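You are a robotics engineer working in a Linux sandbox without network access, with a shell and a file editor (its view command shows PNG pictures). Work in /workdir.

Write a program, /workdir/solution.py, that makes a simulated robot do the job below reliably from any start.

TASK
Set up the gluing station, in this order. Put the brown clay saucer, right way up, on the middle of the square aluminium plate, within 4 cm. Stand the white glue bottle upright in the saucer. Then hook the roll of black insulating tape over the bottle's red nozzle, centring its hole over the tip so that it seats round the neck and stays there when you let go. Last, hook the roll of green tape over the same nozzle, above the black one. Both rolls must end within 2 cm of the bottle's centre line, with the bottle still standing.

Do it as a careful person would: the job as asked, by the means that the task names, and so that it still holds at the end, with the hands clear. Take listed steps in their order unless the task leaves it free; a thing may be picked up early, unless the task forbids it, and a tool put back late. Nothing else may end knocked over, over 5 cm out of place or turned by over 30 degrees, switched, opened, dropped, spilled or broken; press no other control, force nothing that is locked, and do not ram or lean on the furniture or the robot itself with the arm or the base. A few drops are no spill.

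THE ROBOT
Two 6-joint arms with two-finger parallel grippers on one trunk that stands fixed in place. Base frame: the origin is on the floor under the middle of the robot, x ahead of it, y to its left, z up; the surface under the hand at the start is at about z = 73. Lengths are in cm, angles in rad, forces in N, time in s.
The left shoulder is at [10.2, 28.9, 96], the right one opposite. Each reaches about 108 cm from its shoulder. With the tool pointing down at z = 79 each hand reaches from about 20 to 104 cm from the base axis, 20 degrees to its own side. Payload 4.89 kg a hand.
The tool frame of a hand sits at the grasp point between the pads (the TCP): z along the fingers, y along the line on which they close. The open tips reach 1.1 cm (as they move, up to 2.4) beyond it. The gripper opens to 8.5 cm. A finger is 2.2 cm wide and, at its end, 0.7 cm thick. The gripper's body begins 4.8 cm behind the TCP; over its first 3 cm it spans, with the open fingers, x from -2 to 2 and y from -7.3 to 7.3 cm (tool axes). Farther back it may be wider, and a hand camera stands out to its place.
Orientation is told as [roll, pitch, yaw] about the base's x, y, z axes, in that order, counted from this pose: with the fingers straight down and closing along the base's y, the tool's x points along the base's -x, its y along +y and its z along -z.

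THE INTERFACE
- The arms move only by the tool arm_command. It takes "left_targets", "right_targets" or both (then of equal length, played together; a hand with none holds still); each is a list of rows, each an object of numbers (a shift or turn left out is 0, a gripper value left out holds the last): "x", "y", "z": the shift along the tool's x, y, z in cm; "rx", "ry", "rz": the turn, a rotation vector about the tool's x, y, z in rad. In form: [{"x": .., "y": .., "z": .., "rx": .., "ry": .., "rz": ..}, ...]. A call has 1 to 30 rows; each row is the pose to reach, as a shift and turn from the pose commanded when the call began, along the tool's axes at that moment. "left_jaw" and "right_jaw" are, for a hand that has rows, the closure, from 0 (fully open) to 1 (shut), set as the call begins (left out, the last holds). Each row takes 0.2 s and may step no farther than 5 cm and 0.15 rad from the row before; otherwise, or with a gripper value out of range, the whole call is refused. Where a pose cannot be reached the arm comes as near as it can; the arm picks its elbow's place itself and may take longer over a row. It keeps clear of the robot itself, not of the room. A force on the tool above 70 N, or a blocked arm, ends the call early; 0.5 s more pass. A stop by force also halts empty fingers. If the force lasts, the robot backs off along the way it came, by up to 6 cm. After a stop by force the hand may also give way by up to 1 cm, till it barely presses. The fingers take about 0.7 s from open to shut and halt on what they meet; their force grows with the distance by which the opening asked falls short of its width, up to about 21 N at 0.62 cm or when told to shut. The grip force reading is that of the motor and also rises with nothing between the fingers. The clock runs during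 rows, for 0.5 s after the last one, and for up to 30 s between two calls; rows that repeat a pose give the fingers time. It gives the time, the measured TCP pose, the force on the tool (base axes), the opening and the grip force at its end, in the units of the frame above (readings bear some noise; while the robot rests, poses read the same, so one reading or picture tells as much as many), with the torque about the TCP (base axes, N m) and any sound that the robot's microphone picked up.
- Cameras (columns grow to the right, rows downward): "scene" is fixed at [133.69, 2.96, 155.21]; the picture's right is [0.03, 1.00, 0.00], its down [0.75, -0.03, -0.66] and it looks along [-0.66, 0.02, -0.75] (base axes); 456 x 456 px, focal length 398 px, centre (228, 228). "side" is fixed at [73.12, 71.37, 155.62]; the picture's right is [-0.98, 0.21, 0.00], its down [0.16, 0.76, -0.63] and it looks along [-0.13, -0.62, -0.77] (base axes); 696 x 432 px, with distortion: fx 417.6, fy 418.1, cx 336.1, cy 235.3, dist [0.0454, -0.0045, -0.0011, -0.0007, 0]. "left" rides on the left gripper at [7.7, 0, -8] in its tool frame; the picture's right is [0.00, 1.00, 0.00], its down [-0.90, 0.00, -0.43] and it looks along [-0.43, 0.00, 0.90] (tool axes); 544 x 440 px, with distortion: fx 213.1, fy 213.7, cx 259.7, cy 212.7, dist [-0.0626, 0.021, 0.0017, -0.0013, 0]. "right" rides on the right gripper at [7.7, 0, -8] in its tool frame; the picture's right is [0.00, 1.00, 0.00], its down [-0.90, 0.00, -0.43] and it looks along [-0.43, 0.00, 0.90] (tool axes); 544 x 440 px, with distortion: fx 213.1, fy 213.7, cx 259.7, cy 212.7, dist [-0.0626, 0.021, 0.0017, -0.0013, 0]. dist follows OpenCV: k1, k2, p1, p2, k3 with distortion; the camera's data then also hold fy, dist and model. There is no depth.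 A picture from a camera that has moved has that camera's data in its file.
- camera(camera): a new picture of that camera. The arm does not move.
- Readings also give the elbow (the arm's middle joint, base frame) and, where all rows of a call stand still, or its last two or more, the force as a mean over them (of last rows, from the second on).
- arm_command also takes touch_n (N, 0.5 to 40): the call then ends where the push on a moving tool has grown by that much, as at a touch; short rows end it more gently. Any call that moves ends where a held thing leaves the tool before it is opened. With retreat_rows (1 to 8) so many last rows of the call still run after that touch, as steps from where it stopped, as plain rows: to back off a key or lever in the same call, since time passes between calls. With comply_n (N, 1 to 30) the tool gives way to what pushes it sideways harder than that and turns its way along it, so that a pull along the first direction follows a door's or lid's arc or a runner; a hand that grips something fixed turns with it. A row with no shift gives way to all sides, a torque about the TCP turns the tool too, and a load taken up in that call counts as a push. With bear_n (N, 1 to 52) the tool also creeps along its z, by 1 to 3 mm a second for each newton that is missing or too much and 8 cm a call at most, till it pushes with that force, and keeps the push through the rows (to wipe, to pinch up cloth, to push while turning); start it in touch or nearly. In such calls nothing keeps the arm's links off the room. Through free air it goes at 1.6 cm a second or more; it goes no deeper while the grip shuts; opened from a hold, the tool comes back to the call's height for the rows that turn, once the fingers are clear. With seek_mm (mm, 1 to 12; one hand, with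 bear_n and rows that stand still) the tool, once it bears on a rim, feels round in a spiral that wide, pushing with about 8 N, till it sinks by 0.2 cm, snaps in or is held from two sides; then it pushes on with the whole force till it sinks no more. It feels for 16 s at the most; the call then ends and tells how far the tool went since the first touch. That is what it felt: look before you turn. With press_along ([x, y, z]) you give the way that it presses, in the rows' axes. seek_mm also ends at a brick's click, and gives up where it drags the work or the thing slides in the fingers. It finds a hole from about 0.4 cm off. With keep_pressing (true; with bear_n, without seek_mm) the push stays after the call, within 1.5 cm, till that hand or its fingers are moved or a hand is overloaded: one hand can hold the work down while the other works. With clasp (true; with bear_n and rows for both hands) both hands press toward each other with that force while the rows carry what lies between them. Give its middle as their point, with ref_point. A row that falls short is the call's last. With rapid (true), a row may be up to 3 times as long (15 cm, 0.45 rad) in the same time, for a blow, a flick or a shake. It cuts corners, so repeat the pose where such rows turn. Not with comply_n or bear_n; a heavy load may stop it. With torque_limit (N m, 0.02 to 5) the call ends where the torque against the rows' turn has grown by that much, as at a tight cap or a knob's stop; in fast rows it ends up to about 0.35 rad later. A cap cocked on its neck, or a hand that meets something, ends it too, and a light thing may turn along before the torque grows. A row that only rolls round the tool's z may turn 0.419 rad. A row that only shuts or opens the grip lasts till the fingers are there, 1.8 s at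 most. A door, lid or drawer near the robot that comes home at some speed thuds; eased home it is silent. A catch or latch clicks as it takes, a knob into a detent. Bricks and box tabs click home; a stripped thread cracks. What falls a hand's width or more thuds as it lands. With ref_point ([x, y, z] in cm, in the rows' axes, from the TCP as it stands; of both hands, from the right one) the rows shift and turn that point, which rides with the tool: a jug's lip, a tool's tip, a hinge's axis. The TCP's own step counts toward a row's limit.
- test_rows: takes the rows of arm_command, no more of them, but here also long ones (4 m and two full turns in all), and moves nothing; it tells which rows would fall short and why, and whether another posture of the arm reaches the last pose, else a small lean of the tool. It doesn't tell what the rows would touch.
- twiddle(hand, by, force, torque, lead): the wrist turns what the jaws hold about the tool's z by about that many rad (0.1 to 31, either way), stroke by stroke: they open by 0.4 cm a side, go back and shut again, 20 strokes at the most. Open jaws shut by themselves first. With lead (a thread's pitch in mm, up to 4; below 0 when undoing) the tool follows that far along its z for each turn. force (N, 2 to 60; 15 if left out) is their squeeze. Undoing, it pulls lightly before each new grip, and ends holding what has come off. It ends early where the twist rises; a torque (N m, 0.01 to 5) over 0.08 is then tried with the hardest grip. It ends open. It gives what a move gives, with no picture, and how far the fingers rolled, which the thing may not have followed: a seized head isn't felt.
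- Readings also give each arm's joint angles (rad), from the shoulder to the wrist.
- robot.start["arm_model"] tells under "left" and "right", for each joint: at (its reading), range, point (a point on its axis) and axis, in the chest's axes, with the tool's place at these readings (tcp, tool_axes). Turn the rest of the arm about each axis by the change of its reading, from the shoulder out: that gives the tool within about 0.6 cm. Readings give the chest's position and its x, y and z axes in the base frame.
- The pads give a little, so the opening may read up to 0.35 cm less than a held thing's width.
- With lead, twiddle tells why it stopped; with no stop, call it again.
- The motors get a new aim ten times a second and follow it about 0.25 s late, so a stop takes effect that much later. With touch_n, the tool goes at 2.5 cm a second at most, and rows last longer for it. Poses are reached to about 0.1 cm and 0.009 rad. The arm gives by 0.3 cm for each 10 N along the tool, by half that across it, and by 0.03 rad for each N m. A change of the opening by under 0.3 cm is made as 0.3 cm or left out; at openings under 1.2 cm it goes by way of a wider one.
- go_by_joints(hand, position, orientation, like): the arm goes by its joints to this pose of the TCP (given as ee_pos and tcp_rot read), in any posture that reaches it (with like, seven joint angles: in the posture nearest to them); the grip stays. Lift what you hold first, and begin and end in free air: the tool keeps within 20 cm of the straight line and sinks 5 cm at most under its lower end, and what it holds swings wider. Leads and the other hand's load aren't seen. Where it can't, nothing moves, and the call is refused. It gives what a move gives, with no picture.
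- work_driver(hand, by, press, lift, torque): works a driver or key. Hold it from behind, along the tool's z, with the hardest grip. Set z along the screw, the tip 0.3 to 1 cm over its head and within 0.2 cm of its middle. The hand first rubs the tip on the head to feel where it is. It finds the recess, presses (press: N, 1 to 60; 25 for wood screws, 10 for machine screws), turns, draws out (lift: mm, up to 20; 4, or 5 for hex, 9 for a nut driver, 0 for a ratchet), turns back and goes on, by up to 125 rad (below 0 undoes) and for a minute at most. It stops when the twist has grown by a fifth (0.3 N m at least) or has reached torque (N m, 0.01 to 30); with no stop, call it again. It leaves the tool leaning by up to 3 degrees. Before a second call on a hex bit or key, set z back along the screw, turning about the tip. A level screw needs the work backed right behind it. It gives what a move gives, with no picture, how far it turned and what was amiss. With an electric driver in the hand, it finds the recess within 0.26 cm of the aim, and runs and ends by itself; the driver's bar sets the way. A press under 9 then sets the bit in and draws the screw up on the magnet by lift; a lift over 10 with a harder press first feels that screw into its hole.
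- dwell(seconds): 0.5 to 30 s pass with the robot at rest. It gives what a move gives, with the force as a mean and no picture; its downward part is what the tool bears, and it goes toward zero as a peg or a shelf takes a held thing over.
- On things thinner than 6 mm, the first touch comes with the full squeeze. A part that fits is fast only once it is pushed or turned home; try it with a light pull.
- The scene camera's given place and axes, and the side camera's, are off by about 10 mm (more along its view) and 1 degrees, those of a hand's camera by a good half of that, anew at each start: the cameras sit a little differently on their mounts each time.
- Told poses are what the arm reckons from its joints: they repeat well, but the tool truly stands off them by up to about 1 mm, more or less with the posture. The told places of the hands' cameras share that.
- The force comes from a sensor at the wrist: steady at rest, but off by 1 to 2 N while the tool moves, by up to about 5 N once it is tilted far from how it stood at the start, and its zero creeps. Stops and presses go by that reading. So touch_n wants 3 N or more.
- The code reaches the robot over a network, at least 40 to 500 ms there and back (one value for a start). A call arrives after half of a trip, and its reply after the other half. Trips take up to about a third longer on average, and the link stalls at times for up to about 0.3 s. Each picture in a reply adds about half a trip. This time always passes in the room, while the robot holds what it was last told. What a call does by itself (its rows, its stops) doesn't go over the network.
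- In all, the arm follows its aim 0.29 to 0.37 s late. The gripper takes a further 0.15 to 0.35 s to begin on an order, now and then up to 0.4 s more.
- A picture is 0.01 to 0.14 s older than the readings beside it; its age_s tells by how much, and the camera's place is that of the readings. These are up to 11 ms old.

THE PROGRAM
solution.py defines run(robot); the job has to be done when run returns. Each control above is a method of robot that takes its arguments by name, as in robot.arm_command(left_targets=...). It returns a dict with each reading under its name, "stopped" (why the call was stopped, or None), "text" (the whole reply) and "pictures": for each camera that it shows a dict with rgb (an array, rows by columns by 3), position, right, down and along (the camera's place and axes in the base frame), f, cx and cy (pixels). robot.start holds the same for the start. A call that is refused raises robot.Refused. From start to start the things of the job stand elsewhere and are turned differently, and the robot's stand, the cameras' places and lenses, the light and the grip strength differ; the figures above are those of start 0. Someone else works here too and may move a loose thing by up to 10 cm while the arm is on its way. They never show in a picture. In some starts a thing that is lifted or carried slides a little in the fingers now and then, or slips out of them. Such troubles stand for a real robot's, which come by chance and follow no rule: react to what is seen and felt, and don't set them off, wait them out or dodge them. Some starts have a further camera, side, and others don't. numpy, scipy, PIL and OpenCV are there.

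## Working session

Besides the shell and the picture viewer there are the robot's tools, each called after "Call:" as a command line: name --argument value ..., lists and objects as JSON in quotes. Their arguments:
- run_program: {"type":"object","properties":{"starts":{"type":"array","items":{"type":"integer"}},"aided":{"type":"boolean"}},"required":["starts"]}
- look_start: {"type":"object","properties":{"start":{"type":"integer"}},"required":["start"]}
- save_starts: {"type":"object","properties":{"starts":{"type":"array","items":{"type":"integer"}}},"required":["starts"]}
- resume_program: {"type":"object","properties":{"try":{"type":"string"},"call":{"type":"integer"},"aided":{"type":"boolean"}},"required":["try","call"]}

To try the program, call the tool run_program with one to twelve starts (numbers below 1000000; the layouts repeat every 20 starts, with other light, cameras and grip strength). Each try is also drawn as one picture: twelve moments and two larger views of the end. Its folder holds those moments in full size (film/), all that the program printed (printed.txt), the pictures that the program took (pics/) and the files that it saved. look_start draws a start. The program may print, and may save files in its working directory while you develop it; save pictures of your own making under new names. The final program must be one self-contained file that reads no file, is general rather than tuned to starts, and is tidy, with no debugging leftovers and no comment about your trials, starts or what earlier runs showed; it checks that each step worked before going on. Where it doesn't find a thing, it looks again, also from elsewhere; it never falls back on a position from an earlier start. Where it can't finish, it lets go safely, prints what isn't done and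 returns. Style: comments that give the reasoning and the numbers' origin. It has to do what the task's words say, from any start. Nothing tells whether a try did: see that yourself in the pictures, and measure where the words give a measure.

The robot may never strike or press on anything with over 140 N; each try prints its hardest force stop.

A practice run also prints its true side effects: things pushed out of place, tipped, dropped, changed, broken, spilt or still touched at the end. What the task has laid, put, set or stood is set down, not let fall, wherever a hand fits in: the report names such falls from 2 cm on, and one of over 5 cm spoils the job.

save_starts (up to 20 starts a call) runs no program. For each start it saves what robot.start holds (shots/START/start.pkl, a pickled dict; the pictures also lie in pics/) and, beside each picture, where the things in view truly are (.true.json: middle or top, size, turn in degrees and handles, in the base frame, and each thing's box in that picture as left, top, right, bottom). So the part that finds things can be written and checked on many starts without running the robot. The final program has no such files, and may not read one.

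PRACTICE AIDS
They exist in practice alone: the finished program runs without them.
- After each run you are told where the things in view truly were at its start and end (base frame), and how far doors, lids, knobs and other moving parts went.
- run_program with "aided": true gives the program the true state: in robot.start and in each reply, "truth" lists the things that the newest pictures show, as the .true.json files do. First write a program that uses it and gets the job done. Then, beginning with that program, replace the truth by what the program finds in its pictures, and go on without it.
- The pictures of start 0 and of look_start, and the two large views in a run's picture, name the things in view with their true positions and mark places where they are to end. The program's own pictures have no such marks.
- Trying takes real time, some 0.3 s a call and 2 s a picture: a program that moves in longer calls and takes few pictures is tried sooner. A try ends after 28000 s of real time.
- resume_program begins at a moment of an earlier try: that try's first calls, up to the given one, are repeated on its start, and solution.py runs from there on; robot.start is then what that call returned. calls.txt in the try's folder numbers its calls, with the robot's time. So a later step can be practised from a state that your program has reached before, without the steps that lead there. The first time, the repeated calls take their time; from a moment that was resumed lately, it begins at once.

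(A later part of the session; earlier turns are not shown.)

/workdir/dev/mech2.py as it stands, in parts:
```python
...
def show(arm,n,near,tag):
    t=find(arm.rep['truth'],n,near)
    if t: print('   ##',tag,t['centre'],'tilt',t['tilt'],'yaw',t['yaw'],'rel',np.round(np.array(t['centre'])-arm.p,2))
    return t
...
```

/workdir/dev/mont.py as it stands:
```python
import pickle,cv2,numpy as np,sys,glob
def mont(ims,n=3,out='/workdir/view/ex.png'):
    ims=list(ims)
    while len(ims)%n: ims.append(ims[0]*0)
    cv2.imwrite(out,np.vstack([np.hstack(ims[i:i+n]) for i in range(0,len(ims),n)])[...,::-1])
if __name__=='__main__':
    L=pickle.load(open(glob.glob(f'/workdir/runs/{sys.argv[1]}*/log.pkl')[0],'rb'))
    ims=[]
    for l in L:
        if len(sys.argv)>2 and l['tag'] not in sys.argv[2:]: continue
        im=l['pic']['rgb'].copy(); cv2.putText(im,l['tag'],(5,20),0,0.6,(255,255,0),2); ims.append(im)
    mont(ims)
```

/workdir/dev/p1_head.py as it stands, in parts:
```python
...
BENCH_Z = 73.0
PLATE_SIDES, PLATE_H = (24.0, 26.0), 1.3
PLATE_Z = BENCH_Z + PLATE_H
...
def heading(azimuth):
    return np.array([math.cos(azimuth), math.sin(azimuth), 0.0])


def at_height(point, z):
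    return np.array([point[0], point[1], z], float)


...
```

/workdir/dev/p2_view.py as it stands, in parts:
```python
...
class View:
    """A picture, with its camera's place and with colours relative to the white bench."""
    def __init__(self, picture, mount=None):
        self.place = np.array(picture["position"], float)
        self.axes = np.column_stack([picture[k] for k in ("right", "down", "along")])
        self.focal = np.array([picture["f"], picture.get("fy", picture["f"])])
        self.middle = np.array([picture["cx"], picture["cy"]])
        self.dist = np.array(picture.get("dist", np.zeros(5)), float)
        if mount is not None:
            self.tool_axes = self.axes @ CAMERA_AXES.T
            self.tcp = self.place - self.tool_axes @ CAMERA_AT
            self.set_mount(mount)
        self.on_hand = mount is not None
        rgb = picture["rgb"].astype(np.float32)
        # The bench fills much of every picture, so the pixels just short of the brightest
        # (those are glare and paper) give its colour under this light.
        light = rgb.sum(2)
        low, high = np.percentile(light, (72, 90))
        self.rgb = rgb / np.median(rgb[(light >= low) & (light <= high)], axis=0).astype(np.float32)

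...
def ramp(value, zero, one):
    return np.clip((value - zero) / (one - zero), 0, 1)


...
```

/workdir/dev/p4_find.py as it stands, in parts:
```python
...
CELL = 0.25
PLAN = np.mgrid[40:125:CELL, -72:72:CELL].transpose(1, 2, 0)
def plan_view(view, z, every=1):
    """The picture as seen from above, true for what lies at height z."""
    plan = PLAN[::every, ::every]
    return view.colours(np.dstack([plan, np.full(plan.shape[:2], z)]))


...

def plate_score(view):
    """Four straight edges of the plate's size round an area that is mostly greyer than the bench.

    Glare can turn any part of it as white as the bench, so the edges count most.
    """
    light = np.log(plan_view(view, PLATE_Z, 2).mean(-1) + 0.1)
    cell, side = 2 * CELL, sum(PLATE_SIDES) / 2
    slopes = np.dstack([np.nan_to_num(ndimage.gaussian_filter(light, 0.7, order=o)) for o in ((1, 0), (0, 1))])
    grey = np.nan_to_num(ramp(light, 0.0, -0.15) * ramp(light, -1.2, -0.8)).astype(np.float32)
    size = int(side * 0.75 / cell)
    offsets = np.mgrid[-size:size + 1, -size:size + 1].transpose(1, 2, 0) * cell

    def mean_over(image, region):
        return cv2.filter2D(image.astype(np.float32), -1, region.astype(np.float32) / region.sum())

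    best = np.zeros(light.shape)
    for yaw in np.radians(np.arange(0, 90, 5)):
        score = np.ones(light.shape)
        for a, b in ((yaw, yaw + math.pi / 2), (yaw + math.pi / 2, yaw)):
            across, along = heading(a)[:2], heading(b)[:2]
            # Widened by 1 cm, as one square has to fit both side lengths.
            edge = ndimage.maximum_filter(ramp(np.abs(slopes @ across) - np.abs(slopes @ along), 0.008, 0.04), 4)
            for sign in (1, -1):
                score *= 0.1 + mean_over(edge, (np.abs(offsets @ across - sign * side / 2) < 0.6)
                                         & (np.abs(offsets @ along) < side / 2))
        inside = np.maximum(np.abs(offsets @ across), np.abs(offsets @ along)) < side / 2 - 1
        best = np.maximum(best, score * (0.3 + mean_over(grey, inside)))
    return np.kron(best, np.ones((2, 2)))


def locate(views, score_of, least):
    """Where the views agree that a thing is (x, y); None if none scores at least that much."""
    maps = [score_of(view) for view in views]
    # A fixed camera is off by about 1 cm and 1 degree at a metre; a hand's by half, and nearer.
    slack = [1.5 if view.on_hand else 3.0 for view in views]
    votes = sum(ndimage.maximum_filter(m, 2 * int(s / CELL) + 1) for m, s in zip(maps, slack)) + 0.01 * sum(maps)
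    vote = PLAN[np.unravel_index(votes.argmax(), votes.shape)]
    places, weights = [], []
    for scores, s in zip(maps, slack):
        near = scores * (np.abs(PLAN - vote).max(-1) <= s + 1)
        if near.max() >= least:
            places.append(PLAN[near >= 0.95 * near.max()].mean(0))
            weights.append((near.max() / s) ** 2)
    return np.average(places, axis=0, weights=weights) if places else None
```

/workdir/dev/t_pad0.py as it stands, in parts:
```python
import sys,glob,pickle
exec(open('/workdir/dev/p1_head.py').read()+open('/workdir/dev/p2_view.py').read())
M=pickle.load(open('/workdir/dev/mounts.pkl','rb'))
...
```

View /workdir/view/ex.png

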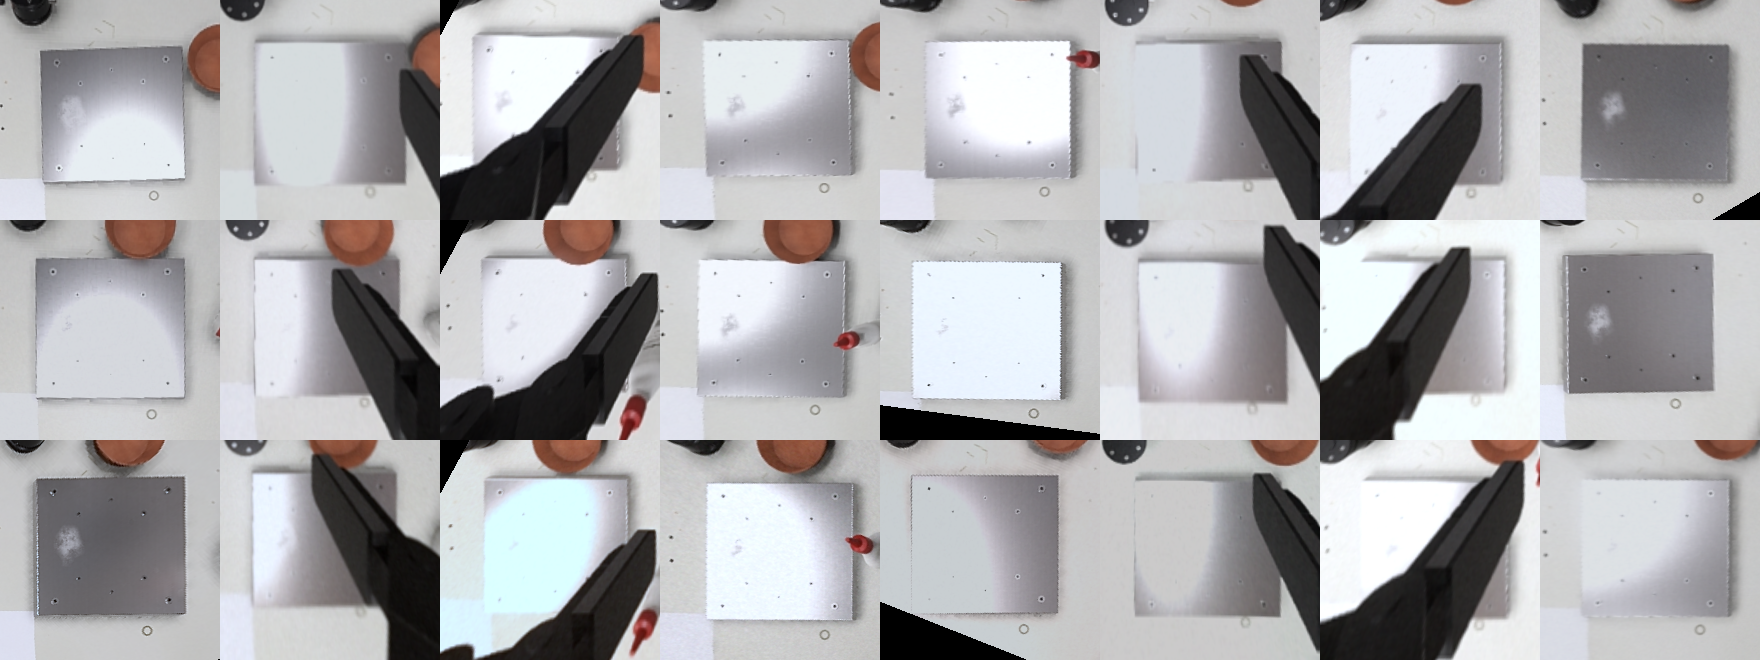

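```bash
cd /workdir; sed -i 's/PLATE_SIDES, PLATE_H = (24.0, 26.0), 1.3/PLATE_SIDES, PLATE_H = (28.0, 30.0), 1.3/' dev/p1_head.py; python3 - <<'E'
s=open('dev/p4_find.py').read()
i=s.index("def plate_score"); j=s.index("def locate")
s=s[:i]+'''def plate_score(view):
    """Four straight edges, the plate's size apart, with the bare bench just outside them.

    Glare can turn any part of the plate as white as the bench, but its edges still show.
    """
    cell, side = 2 * CELL, sum(PLATE_SIDES) / 2
    light = np.log(plan_view(view, PLATE_Z, 2).mean(-1) + 0.1)
    slopes = np.dstack([np.nan_to_num(ndimage.gaussian_filter(light, 0.7, order=o)) for o in ((1, 0), (0, 1))])
    bench = np.nan_to_num(ramp(light, -0.35, -0.15))
    # The outlines of black things, the fingers among them, are no edges of the plate.
    usable = ndimage.minimum_filter(np.nan_to_num(light, nan=-9) > -1.0, 7)
    size = int((side * 0.71 + 3) / cell)
    offsets = np.mgrid[-size:size + 1, -size:size + 1].transpose(1, 2, 0) * cell

    def mean_over(image, region):
        return cv2.filter2D(image.astype(np.float32), -1, (region / region.sum()).astype(np.float32),
                            borderType=cv2.BORDER_CONSTANT)

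    best = np.zeros(light.shape)
    for yaw in np.radians(np.arange(0, 90, 5)):
        score = np.ones(light.shape)
        for a, b in ((yaw, yaw + math.pi / 2), (yaw + math.pi / 2, yaw)):
            across, along = heading(a)[:2], heading(b)[:2]
            edge = ramp(np.abs(slopes @ across) - 2 * np.abs(slopes @ along), 0.003, 0.02) * usable
            edge = ndimage.maximum_filter(edge, 3)         # one square has to fit both side lengths
            beside = np.abs(offsets @ along) < side / 2
            for beyond in (offsets @ across - side / 2, -offsets @ across - side / 2):
                score *= 0.05 + (mean_over(edge, beside & (np.abs(beyond) < 0.6))
                                 * mean_over(bench, beside & (np.abs(beyond - 3) < 0.6)))
        best = np.maximum(best, score)
    return np.kron(np.sqrt(best), np.ones((2, 2)))


'''+s[j:]
open('dev/p4_find.py','w').write(s)
E
python3 dev/t_find.py $(seq 0 19) | sed 's/sau .* pla/pla/' | grep -E "pla" | tr '\n' ';'
```

```text
  0  pla 0.6/1.4;  1  pla 0.6/2.1;  2  pla 0.4/0.6;  3  pla 0.9/0.6;  4  pla 0.1/0.0;  5  pla 1.8/1.6;  6  pla 0.4/0.2;  7  pla 0.2/0.4;  8  pla 0.9/0.5;  9  pla 0.9/0.8; 10  pla 1.1/0.3; 11  pla 1.3/1.6; 12  pla 1.4/1.6; 13  pla 1.5/1.5; 14  pla 0.7/0.6; 15  pla 0.7/1.5; 16  pla 0.6/1.1; 17  pla 0.6/0.7; 18  pla 1.6/1.6; 19  pla 0.3/0.8;pla scene true [0.6  0.76 0.85] false [0.18 0.22 0.36];pla side true [0.08 0.67 0.84] false [0.17 0.23 0.37];pla left true [0.05 0.15 0.23] false [0.13 0.18 0.26];pla right true [0.2  0.25 0.31] false [0.21 0.27 0.31];{'sau': 2.2910547256469727, 'cap': 2.849439859390259, 'blk': 5.7355663776397705, 'grn': 2.7891390323638916, 'pla': 30.86894154548645};
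```

```bash
cd /workdir; python3 - <<'E'
s=open('dev/p4_find.py').read()
s=s.replace('''def plate_score(view):
    """Four straight edges, the plate's size apart, with the bare bench just outside them.

    Glare can turn any part of the plate as white as the bench, but its edges still show.
    """''','''PLATE_YAWS = np.radians(np.arange(0, 90, 5))


def plate_scores(view):
    """For each yaw: four straight edges, the plate's size apart, with bare bench outside them.

    Glare can turn any part of the plate as white as the bench, but its edges still show.
    """''')
s=s.replace('''    best = np.zeros(light.shape)
    for yaw in np.radians(np.arange(0, 90, 5)):
        score = np.ones(light.shape)
''','''    scores = np.ones((len(PLATE_YAWS),) + light.shape, np.float32)
    for score, yaw in zip(scores, PLATE_YAWS):
''')
s=s.replace('''        best = np.maximum(best, score)
    return np.kron(np.sqrt(best), np.ones((2, 2)))
''','''    return np.sqrt(scores).repeat(2, 1).repeat(2, 2)
''')
i=s.index("def locate")
s=s[:i]+'''def locate(views, maps, least):
    """Where the views' score maps agree that a thing is (x, y); None if all score too little."""
    votes = 0.01 * sum(maps)
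    for view, scores in zip(views, maps):
        votes = votes + ndimage.maximum_filter(scores, 2 * int(view.slack / CELL) + 1)
    vote = PLAN[np.unravel_index(votes.argmax(), votes.shape)]
    places, weights = [], []
    for view, scores in zip(views, maps):
        near = scores * (np.abs(PLAN - vote).max(-1) <= view.slack + 1)
        if near.max() >= least:
            places.append(PLAN[near >= 0.95 * near.max()].mean(0))
            weights.append((near.max() / view.slack) ** 2)
    return np.average(places, axis=0, weights=weights) if places else None


def locate_plate(views):
    """The middle of the plate's top and its yaw, or None."""
    scores = [plate_scores(view) for view in views]
    middle = locate(views, [s.max(0) for s in scores], 0.45)
    if middle is None:
        return None
    near = np.linalg.norm(PLAN - middle, axis=-1) < 3
    return at_height(middle, PLATE_Z), PLATE_YAWS[sum(s[:, near].max(1) ** 2 for s in scores).argmax()]


def bench_outline(views):
    """Which cells of the plan belong to the bench: the hull of what two views show as white."""
    white = sum((plan_view(view, BENCH_Z).min(-1) > 0.75).astype(int) for view in views) >= 2
    parts, _ = ndimage.label(ndimage.binary_opening(white, iterations=3))
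    bench = parts == np.bincount(parts[parts > 0], minlength=2).argmax()
    hull = cv2.convexHull(np.argwhere(bench)[:, ::-1].astype(np.int32))
    return cv2.fillConvexPoly(np.zeros(bench.shape, np.uint8), hull, 1) > 0


def map_clutter(views, bench):
    """What stands on the bench, as upright columns (x, y, top, radius).

    Space is free wherever some view looks through it onto something pale and colourless.
    What is left encloses the dark or coloured things, and errs on the large side.
    """
    every, levels = 3, (0.3, 1.0, 2.2, 3.5, 5.0, 6.5, 8.0, 11.0, 14.0, 17.0, 20.0)
    left = ndimage.binary_erosion(bench, iterations=int(2.5 / CELL))[::every, ::every]
    tops = np.zeros(left.shape)
    for level, above in zip(levels, levels[1:]):
        for view in views:
            rgb = plan_view(view, BENCH_Z + level, every)
            free = (rgb.mean(-1) > 0.5) & (rgb.min(-1) > 0.72 * rgb.max(-1))
            cells = int(view.slack / (every * CELL))
            left = left & ~ndimage.minimum_filter(ndimage.binary_opening(free), 2 * cells + 1)
        tops[left] = BENCH_Z + above
    filled = tops > 0
    return np.column_stack([PLAN[::every, ::every][filled], tops[filled], np.zeros(filled.sum())])
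'''
open('dev/p4_find.py','w').write(s)
s=open('dev/p2_view.py').read()
s=s.replace("        self.on_hand = mount is not None\n","""        # How far off it may show a thing on the bench: a fixed camera errs by about 1 cm and
        # 1 degree, from a metre away; a hand's is nearer, and gets calibrated.
        self.slack = 3.0 if mount is None else 1.0
""")
open('dev/p2_view.py','w').write(s)
E
cat > dev/t_clut.py <<'E'
import sys; sys.path.insert(0,'/workdir/dev')
import glob,pickle,time,json
exec(''.join(open('/workdir/dev/'+f).read() for f in('p1_head.py','p2_view.py','p3_cal.py','p4_find.py')))
from mont import mont
M=pickle.load(open('/workdir/dev/mounts.pkl','rb'))
ims=[]
for s in (2,3,5,8,10,14):
    P=pickle.load(open(f'/workdir/shots/{s}/start.pkl','rb'))['pictures']
    V=[View(p,M.get((str(s),c))) for c,p in P.items() if c!='side']
    t0=time.time(); b=bench_outline(V); C=map_clutter(V,b); print(len(C),time.time()-t0)
    im=(np.clip(np.nan_to_num(plan_view(V[0],73))*200,0,255)).astype(np.uint8); im[~b]//=2
    col=cv2.applyColorMap(np.arange(256,dtype=np.uint8)[None],cv2.COLORMAP_JET)[0,:,::-1]
    for x,y,t,_ in C: cv2.circle(im,(int((y+72)/CELL),int((x-40)/CELL)),1,tuple(map(int,col[int((t-73)*12.7)])),-1)
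    ims.append(im)
mont(ims,3)
E
python3 dev/t_clut.py
```

```text
1587 0.23351597785949707
1440 0.23549962043762207
1458 0.21394872665405273
1727 0.2289445400238037
894 0.2172539234161377
2390 0.22072553634643555
```

View /workdir/view/ex.png

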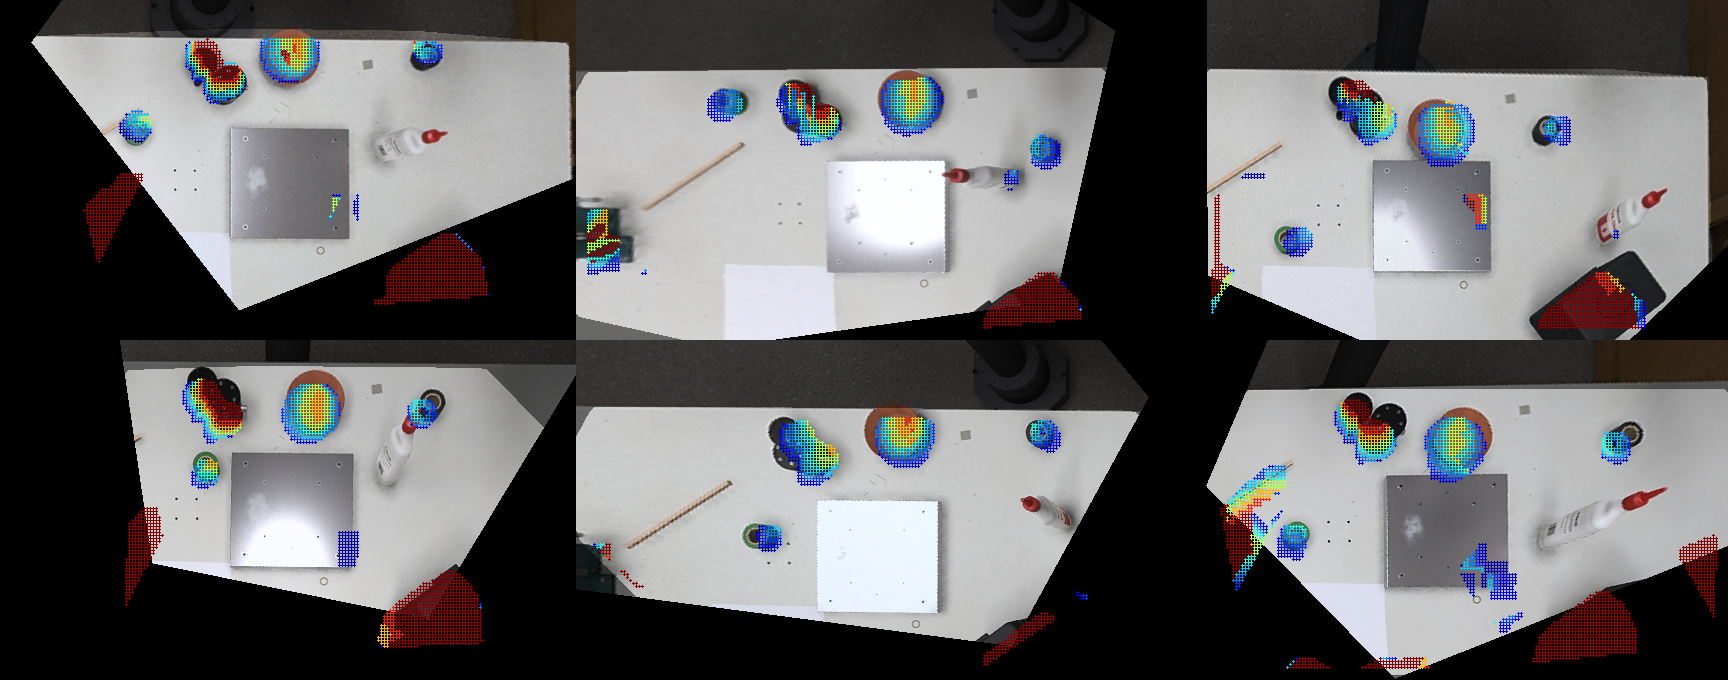

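```bash
cd /workdir; ls -la . dev runs; cat dev/p1_head.py dev/p2_view.py
```

```text
.:
total 44
drwxr-xr-x  8 agent agent 4096 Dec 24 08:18 .
drwxr-xr-x 22 root  root  4096 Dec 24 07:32 ..
drwxr-xr-x  2 agent agent 4096 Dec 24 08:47 dev
drwxr-xr-x  2 agent agent 4096 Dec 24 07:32 pics
drwxr-xr-x 15 agent agent 4096 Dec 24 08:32 runs
drwxr-xr-x 22 agent agent 4096 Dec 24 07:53 shots
-rw-r--r--  1 agent agent 6385 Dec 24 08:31 solution.py
drwxr-xr-x  3 agent agent 4096 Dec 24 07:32 start0
-rw-r--r--  1 agent agent  869 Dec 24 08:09 tools_ls.py
drwxr-xr-x  2 agent agent 4096 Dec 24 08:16 view

dev:
total 88
drwxr-xr-x 2 agent agent 4096 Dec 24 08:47 .
drwxr-xr-x 8 agent agent 4096 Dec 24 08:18 ..
-rw-r--r-- 1 agent agent 3020 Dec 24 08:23 lib0.py
-rw-r--r-- 1 agent agent 4980 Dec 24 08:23 mech.py
-rw-r--r-- 1 agent agent 3399 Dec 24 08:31 mech2.py
-rw-r--r-- 1 agent agent  564 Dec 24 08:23 mont.py
-rw-r--r-- 1 agent agent 1767 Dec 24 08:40 mounts.pkl
-rw-r--r-- 1 agent agent 2240 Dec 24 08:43 p1_head.py
-rw-r--r-- 1 agent agent 6048 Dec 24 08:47 p2_view.py
-rw-r--r-- 1 agent agent 3017 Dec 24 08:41 p3_cal.py
-rw-r--r-- 1 agent agent 6274 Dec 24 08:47 p4_find.py
-rw-r--r-- 1 agent agent 2041 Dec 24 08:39 t_circ.py
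-rw-r--r-- 1 agent agent  848 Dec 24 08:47 t_clut.py
-rw-r--r-- 1 agent agent 1786 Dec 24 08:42 t_find.py
-rw-r--r-- 1 agent agent 1028 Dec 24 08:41 t_pad.py
-rw-r--r-- 1 agent agent 1483 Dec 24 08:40 t_pad0.py
-rw-r--r-- 1 agent agent 1718 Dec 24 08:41 t_pad1.py
-rw-r--r-- 1 agent agent  466 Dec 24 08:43 t_pl0.py
-rw-r--r-- 1 agent agent 1228 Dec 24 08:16 vis0.py

runs:
total 60
drwxr-xr-x 15 agent agent 4096 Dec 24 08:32 .
drwxr-xr-x  8 agent agent 4096 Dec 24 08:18 ..
drwxr-xr-x  4 agent agent 4096 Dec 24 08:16 002_start13
drwxr-xr-x  4 agent agent 4096 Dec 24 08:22 003_start13
drwxr-xr-x  4 agent agent 4096 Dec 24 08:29 004_start10
drwxr-xr-x  4 agent agent 4096 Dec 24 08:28 004_start14
drwxr-xr-x  4 agent agent 4096 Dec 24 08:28 004_start18
drwxr-xr-x  4 agent agent 4096 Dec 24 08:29 004_start2
drwxr-xr-x  4 agent agent 4096 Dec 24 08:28 004_start3
drwxr-xr-x  4 agent agent 4096 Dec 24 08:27 004_start5
drwxr-xr-x  4 agent agent 4096 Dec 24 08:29 004_start6
drwxr-xr-x  4 agent agent 4096 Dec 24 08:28 004_start8
drwxr-xr-x  4 agent agent 4096 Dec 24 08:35 005_start18
drwxr-xr-x  4 agent agent 4096 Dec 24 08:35 005_start5
drwxr-xr-x  4 agent agent 4096 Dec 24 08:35 005_start8
"""Sets up the gluing station: saucer on the plate, bottle in the saucer, two rolls on its nozzle.

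Lengths are in cm, in the base frame unless said otherwise.

The plate lies beyond the reach of a hand that points straight down, so the hands work at a
slant, with the camera on the upper side. At that slant the camera is plumb above the grasp
point: it sees a roll as a circle and, later, the nozzle through the held roll's hole. Hole
and nozzle are thus measured in one picture, and the camera's own errors cancel.
"""
import itertools
import math

import cv2
import numpy as np
from scipy import ndimage
from scipy.optimize import least_squares
from scipy.spatial.transform import Rotation

# The things' own sizes. Heights count from what a thing stands on.
BENCH_Z = 73.0
PLATE_SIDES, PLATE_H = (28.0, 30.0), 1.3
PLATE_Z = BENCH_Z + PLATE_H
SAUCER_R, SAUCER_H, SAUCER_FLOOR = 6.85, 2.5, 0.5
SAUCER_WALL, WALL_LEAN = 0.7, math.radians(35)      # its thickness, its lean from upright
BOTTLE_H, BOTTLE_R = 17.5, 3.4                      # with the nozzle; half the body's width
CAP_R, CAP_TOP, CAP_MID = 1.5, 14.5, 13.7           # the cap's round side
NECK_SEAT = 12.05                                   # where the shoulder fills a roll's hole
ROLL_R, ROLL_H = 3.1, 1.9
HOLE_R, CORE_R = 1.7, 2.08                          # inner and outer edge of the card core

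# The hand, from the robot's description (tool axes).
FULL_OPEN = 8.5
PAD_HALF_WIDTH = 1.1
CAMERA_AT = np.array([7.7, 0.0, -8.0])
CAMERA_AXES = np.array([[0, -0.9026, -0.4305], [1, 0, 0], [0, -0.4305, 0.9026]])
POINTING_DOWN = np.diag([-1.0, 1.0, -1.0])
SLANT = math.atan2(7.7, 8.0)                        # puts the camera plumb above the TCP

UP = np.array([0.0, 0.0, 1.0])


def turn_by(vector):
    return cv2.Rodrigues(np.asarray(vector, float))[0]


def turn_between(a, b):
    """The rotation vector, in a's axes, that takes orientation a to b."""
    return Rotation.from_matrix(a.T @ b).as_rotvec()


def heading(azimuth):
    return np.array([math.cos(azimuth), math.sin(azimuth), 0.0])


def at_height(point, z):
    return np.array([point[0], point[1], z], float)


def apart(a, b):
    """Distance in plan."""
    return math.hypot(a[0] - b[0], a[1] - b[1])


# ---------------------------------------------------------------- pictures

class View:
    """A picture, with its camera's place and with colours relative to the white bench."""

    def __init__(self, picture, mount=None):
        self.place = np.array(picture["position"], float)
        self.axes = np.column_stack([picture[k] for k in ("right", "down", "along")])
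        self.focal = np.array([picture["f"], picture.get("fy", picture["f"])])
        self.middle = np.array([picture["cx"], picture["cy"]])
        self.dist = np.array(picture.get("dist", np.zeros(5)), float)
        if mount is not None:
            self.tool_axes = self.axes @ CAMERA_AXES.T
            self.tcp = self.place - self.tool_axes @ CAMERA_AT
            self.set_mount(mount)
        # How far off it may show a thing on the bench: a fixed camera errs by about 1 cm and
        # 1 degree, from a metre away; a hand's is nearer, and gets calibrated.
        self.slack = 3.0 if mount is None else 1.0
        rgb = picture["rgb"].astype(np.float32)
        # The bench fills much of every picture, so the pixels just short of the brightest
        # (those are glare and paper) give its colour under this light.
        light = rgb.sum(2)
        low, high = np.percentile(light, (72, 90))
        self.rgb = rgb / np.median(rgb[(light >= low) & (light <= high)], axis=0).astype(np.float32)

    def set_mount(self, mount):
        """Corrects a hand camera's place by its shift and turn on the hand (tool axes)."""
        self.place = self.tcp + self.tool_axes @ (CAMERA_AT + mount[:3])
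        self.axes = self.tool_axes @ turn_by(mount[3:]) @ CAMERA_AXES

    def pixels(self, points):
        """Where points show, as array indices (column, row); far outside if not in view."""
        local = (points - self.place) @ self.axes
        depth = np.maximum(local[..., 2], 1e-3)
        x, y = local[..., 0] / depth, local[..., 1] / depth
        k1, k2, p1, p2, k3 = self.dist
        r2 = np.minimum(x * x + y * y, 4.0)
        gain = 1 + r2 * (k1 + r2 * (k2 + r2 * k3))
        bent = np.stack([x * gain + 2 * p1 * x * y + p2 * (r2 + 2 * x * x),
                         y * gain + p1 * (r2 + 2 * y * y) + 2 * p2 * x * y], -1)
        return np.clip(bent * self.focal + self.middle - 0.5, -9999, 9999)

    def colours(self, points):
        """Colours at a 2-D array of points; NaN out of view."""
        return self.colours_at(self.pixels(points))

    def colours_at(self, pixels):
        pixels = pixels.astype(np.float32)
        return cv2.remap(self.rgb, pixels[..., 0], pixels[..., 1], cv2.INTER_LINEAR,
                         borderMode=cv2.BORDER_CONSTANT, borderValue=(np.nan,) * 3)


def ramp(value, zero, one):
    return np.clip((value - zero) / (one - zero), 0, 1)


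# How well colours fit each material, from 0 to 1. Ratios are used, as shade scales all three.

def clay(rgb):
    """Terracotta: green is half of red, and blue clearly less again."""
    r, g, b = np.moveaxis(rgb, -1, 0)
    return ramp((r - g) / (r + 0.05), 0.18, 0.38) * ramp((g - b) / (r - b + 0.05), 0.06, 0.15)


def red(rgb):
    """The cap: strongly red, with green and blue alike."""
    r, g, b = np.moveaxis(rgb, -1, 0)
    return ramp((r - g - 2.5 * np.maximum(g - b, 0)) / (r + 0.08), 0.12, 0.5)


def green(rgb):
    r, g, b = np.moveaxis(rgb, -1, 0)
    return ramp((g - np.maximum(r, b)) / (g + 0.08), 0.06, 0.2)


def black(rgb):
    """Black tape shines grey from straight above, up to half as bright as the bench."""
    spread = (rgb.max(-1) - rgb.min(-1)) / (rgb.max(-1) + 0.2)
    return ramp(rgb.mean(-1), 0.72, 0.52) * ramp(spread, 0.25, 0.15)


def card(rgb):
    """The tan core of a roll."""
    r, g, b = np.moveaxis(rgb, -1, 0)
    return ramp((r - b) / (r + 0.15), 0.03, 0.18) * ramp((r - g) / (r + 0.05), 0.35, 0.22)


def steepest(profiles, offsets):
    """For each row, the offset of its steepest rise (to a fraction of a step) and that slope."""
    slope = np.nan_to_num(ndimage.gaussian_filter1d(profiles, 1.5, axis=1, order=1))
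    rows = np.arange(len(slope))
    peak = slope[:, 1:-1].argmax(1) + 1
    before, top, after = (slope[rows, peak + k] for k in (-1, 0, 1))
    shift = np.clip(0.5 * (after - before) / np.maximum(2 * top - before - after, 1e-9), -1, 1)
    return offsets[peak] + shift * (offsets[1] - offsets[0]), top


SPOKES = np.array([heading(a) for a in np.linspace(0, 2 * math.pi, 90, endpoint=False)])


def fit_circle(view, guess, radius, inside, reach):
    """Measures a level circle of known radius near guess; inside(colours) drops at its edge.

    The edge is sought along spokes. The circle's apparent size gives its distance, so the
    result is its middle in all three axes, with the share of its spokes that agree.
    """
    middle, share = np.array(guess, float), 0.0
    for span in (reach, reach / 2, reach / 3):
        pixel = np.linalg.norm(middle - view.place) / view.focal[0]
        offsets = np.arange(-max(span, 3 * pixel), max(span, 3 * pixel), pixel / 2)
        points = middle + SPOKES[:, None] * (radius + offsets)[None, :, None]
        found, slope = steepest(-inside(view.colours(points)), offsets)
        clear = slope > 0.012
        if clear.sum() < 20:
            return middle, 0.0
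        # To first order, a shifted and widened circle is linear in the spokes' directions.
        terms = np.column_stack([SPOKES[:, :2], np.ones(len(SPOKES))])
        triples = (np.arange(len(SPOKES))[:, None] + np.array([[0, 30, 60], [0, 15, 30]])[:, None]) % 90
        trials = np.linalg.solve(terms[triples], found[triples][..., None]).reshape(-1, 3)
        agree = (np.abs(trials @ terms.T - found) < pixel + 0.01 * radius) & clear
        agree = agree[agree.sum(1).argmax()]
        dx, dy, wider = np.linalg.lstsq(terms[agree], found[agree], rcond=None)[0]
        if abs(wider) > 0.4 * radius:
            return middle, 0.0
        middle = view.place + (middle + [dx, dy, 0] - view.place) * radius / (radius + wider)
        share = agree.mean()
    return middle, share
```

```bash
cd /workdir; cat dev/p3_cal.py dev/p4_find.py
```

```text
def pad_outline():
    """Points on the edges of both open pads (tool axes), and for each a step to its bright side.

    The pad's dark inner face borders on the bench below and at the end, and on the finger's
    grey side above. Its rounded corners are left out.
    """
    edges = [((-1.1, 4.35, -2.4), (-1.1, 4.35, 0.1), (-1, 0, 0), 8),      # lower edge
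             ((1.1, 4.49, -2.4), (1.1, 4.49, 0.1), (0, 1, 0), 8),         # upper edge
             ((-0.4, 4.35, 1.06), (0.4, 4.35, 1.06), (0, 0, 1), 4),       # end
             ((1.1, 4.5, 0.75), (1.1, 4.85, 0.75), (0, 0, 1), 6),         # across the tip
             ((-1.1, 4.48, -2.71), (-1.1, 4.66, -2.71), (0, 0, -1), 4)]   # across the heel
    points, steps, along = [], [], []
    for side, (first, last, out, count) in itertools.product((1, -1), edges):
        mirror = np.array([1, side, 1])
        points += list(np.linspace(first, last, count) * mirror)
        steps += [np.array(out) * mirror] * count
        along += [np.subtract(last, first) * mirror] * count
    return np.array(points), np.array(steps), np.array(along)


def measure_mount(picture):
    """How a hand's camera sits on its mount, from the open pads that it shows; or None.

    The told place can be off by more than the play of the grasps, and the pads are a
    yardstick that is always in view.
    """
    view = View(picture, np.zeros(6))
    points, steps, along = (v @ view.tool_axes.T for v in pad_outline())
    points += view.tcp
    seen = view.pixels(points)
    normals = (view.pixels(points + 0.01 * along) - seen)[:, ::-1] * [1, -1]
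    normals *= np.sign((normals * (view.pixels(points + 0.01 * steps) - seen)).sum(1))[:, None]
    normals /= np.linalg.norm(normals, axis=1, keepdims=True)

    def brightness(pixels):
        return np.sqrt(view.colours_at(pixels).mean(-1))

    # First over all shifts up to four times the told scatter, which is widest along the view.
    grid = np.mgrid[-1.4:1.41:0.14, -1.4:1.41:0.14, -3.0:3.01:0.2].reshape(3, -1).T @ CAMERA_AXES.T
    pixels = view.pixels(points - (grid @ view.tool_axes.T)[:, None])
    contrast = np.nan_to_num(brightness(pixels + 2.5 * normals) - brightness(pixels - 2.5 * normals))
    mount = np.r_[grid[np.clip(contrast, -0.2, 0.2).sum(1).argmax()], 0, 0, 0]
    scatter = np.array([0.7, 0.4, 0.9, 0.006, 0.006, 0.006])
    for span in (5, 3):
        view.set_mount(mount)
        offsets = np.arange(-span, span + 0.1, 0.5)
        seen = view.pixels(points)
        found, slope = steepest(brightness(seen[:, None] + normals[:, None] * offsets[:, None]), offsets)
        edge, clear = seen + normals * found[:, None], slope > 0.01

        def misfit(trial):
            view.set_mount(trial)
            return np.r_[((view.pixels(points) - edge) * normals).sum(1) * clear / 0.7, trial / scatter]

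        fit = least_squares(misfit, mount, loss="soft_l1", x_scale=scatter)
        mount = fit.x
    return mount if np.mean(clear & (np.abs(fit.fun[:-6]) < 1.5)) > 0.75 else None


# ---------------------------------------------------------------- finding things

# A plan of all the bench that the arms can reach, fine enough for a roll's 0.4 cm core.
CELL = 0.25
PLAN = np.mgrid[40:125:CELL, -72:72:CELL].transpose(1, 2, 0)


def plan_view(view, z, every=1):
    """The picture as seen from above, true for what lies at height z."""
    plan = PLAN[::every, ::every]
    return view.colours(np.dstack([plan, np.full(plan.shape[:2], z)]))


def ring_mean(image, inner, outer):
    """At each cell of the plan, the mean over a ring round it."""
    size = int(outer / CELL)
    radii = np.hypot(*np.mgrid[-size:size + 1, -size:size + 1]) * CELL
    kernel = ((radii >= inner) & (radii <= outer)).astype(np.float32)
    return cv2.filter2D(np.nan_to_num(image).astype(np.float32), -1, kernel / kernel.sum())


def saucer_score(view):
    colour = clay(plan_view(view, BENCH_Z + SAUCER_H))
    return ring_mean(colour, 0, SAUCER_R - 0.3) * (1 - ring_mean(colour, SAUCER_R + 0.5, SAUCER_R + 3)) ** 2


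def cap_score(view):
    """A red disc with the nozzle above it. The red label passes too, but only in single views."""
    colour = red(plan_view(view, BENCH_Z + CAP_MID))
    nozzle = ring_mean(red(plan_view(view, BENCH_Z + BOTTLE_H - 1.5)), 0, 0.5)
    return ring_mean(colour, 0, CAP_R) * (0.5 + 0.5 * nozzle) * (1 - ring_mean(colour, 2.5, 4)) ** 2


def roll_score(view, tape):
    """A ring of tape round a card core, and no more of that colour further out."""
    top = plan_view(view, BENCH_Z + ROLL_H + 0.3)        # a little up, to fit the plate too
    colour = tape(top)
    return (ring_mean(colour, CORE_R + 0.3, ROLL_R - 0.2) * ring_mean(card(top), HOLE_R - 0.2, CORE_R)
            * (1 - ring_mean(colour, ROLL_R + 0.8, ROLL_R + 2.5)) ** 2)


PLATE_YAWS = np.radians(np.arange(0, 90, 5))


def plate_scores(view):
    """For each yaw: four straight edges, the plate's size apart, with bare bench outside them.

    Glare can turn any part of the plate as white as the bench, but its edges still show.
    """
    cell, side = 2 * CELL, sum(PLATE_SIDES) / 2
    light = np.log(plan_view(view, PLATE_Z, 2).mean(-1) + 0.1)
    slopes = np.dstack([np.nan_to_num(ndimage.gaussian_filter(light, 0.7, order=o)) for o in ((1, 0), (0, 1))])
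    bench = np.nan_to_num(ramp(light, -0.35, -0.15))
    # The outlines of black things, the fingers among them, are no edges of the plate.
    usable = ndimage.minimum_filter(np.nan_to_num(light, nan=-9) > -1.0, 7)
    size = int((side * 0.71 + 3) / cell)
    offsets = np.mgrid[-size:size + 1, -size:size + 1].transpose(1, 2, 0) * cell

    def mean_over(image, region):
        return cv2.filter2D(image.astype(np.float32), -1, (region / region.sum()).astype(np.float32),
                            borderType=cv2.BORDER_CONSTANT)

    scores = np.ones((len(PLATE_YAWS),) + light.shape, np.float32)
    for score, yaw in zip(scores, PLATE_YAWS):
        for a, b in ((yaw, yaw + math.pi / 2), (yaw + math.pi / 2, yaw)):
            across, along = heading(a)[:2], heading(b)[:2]
            edge = ramp(np.abs(slopes @ across) - 2 * np.abs(slopes @ along), 0.003, 0.02) * usable
            edge = ndimage.maximum_filter(edge, 3)         # one square has to fit both side lengths
            beside = np.abs(offsets @ along) < side / 2
            for beyond in (offsets @ across - side / 2, -offsets @ across - side / 2):
                score *= 0.05 + (mean_over(edge, beside & (np.abs(beyond) < 0.6))
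                                 * mean_over(bench, beside & (np.abs(beyond - 3) < 0.6)))
    return np.sqrt(scores).repeat(2, 1).repeat(2, 2)


def locate(views, maps, least):
    """Where the views' score maps agree that a thing is (x, y); None if all score too little."""
    votes = 0.01 * sum(maps)
    for view, scores in zip(views, maps):
        votes = votes + ndimage.maximum_filter(scores, 2 * int(view.slack / CELL) + 1)
    vote = PLAN[np.unravel_index(votes.argmax(), votes.shape)]
    places, weights = [], []
    for view, scores in zip(views, maps):
        near = scores * (np.abs(PLAN - vote).max(-1) <= view.slack + 1)
        if near.max() >= least:
            places.append(PLAN[near >= 0.95 * near.max()].mean(0))
            weights.append((near.max() / view.slack) ** 2)
    return np.average(places, axis=0, weights=weights) if places else None


def locate_plate(views):
    """The middle of the plate's top and its yaw, or None."""
    scores = [plate_scores(view) for view in views]
    middle = locate(views, [s.max(0) for s in scores], 0.45)
    if middle is None:
        return None
    near = np.linalg.norm(PLAN - middle, axis=-1) < 3
    return at_height(middle, PLATE_Z), PLATE_YAWS[sum(s[:, near].max(1) ** 2 for s in scores).argmax()]


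def bench_outline(views):
    """Which cells of the plan belong to the bench: the hull of what two views show as white."""
    white = sum((plan_view(view, BENCH_Z).min(-1) > 0.75).astype(int) for view in views) >= 2
    parts, _ = ndimage.label(ndimage.binary_opening(white, iterations=3))
    bench = parts == np.bincount(parts[parts > 0], minlength=2).argmax()
    hull = cv2.convexHull(np.argwhere(bench)[:, ::-1].astype(np.int32))
    return cv2.fillConvexPoly(np.zeros(bench.shape, np.uint8), hull, 1) > 0


def map_clutter(views, bench):
    """What stands on the bench, as upright columns (x, y, top, radius).

    Space is free wherever some view looks through it onto something pale and colourless.
    What is left encloses the dark or coloured things, and errs on the large side.
    """
    every, levels = 3, (0.3, 1.0, 2.2, 3.5, 5.0, 6.5, 8.0, 11.0, 14.0, 17.0, 20.0)
    left = ndimage.binary_erosion(bench, iterations=int(2.5 / CELL))[::every, ::every]
    tops = np.zeros(left.shape)
    for level, above in zip(levels, levels[1:]):
        for view in views:
            rgb = plan_view(view, BENCH_Z + level, every)
            free = (rgb.mean(-1) > 0.5) & (rgb.min(-1) > 0.72 * rgb.max(-1))
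            cells = int(view.slack / (every * CELL))
            left = left & ~ndimage.minimum_filter(ndimage.binary_opening(free), 2 * cells + 1)
        tops[left] = BENCH_Z + above
    filled = tops > 0
    return np.column_stack([PLAN[::every, ::every][filled], tops[filled], np.zeros(filled.sum())])
```

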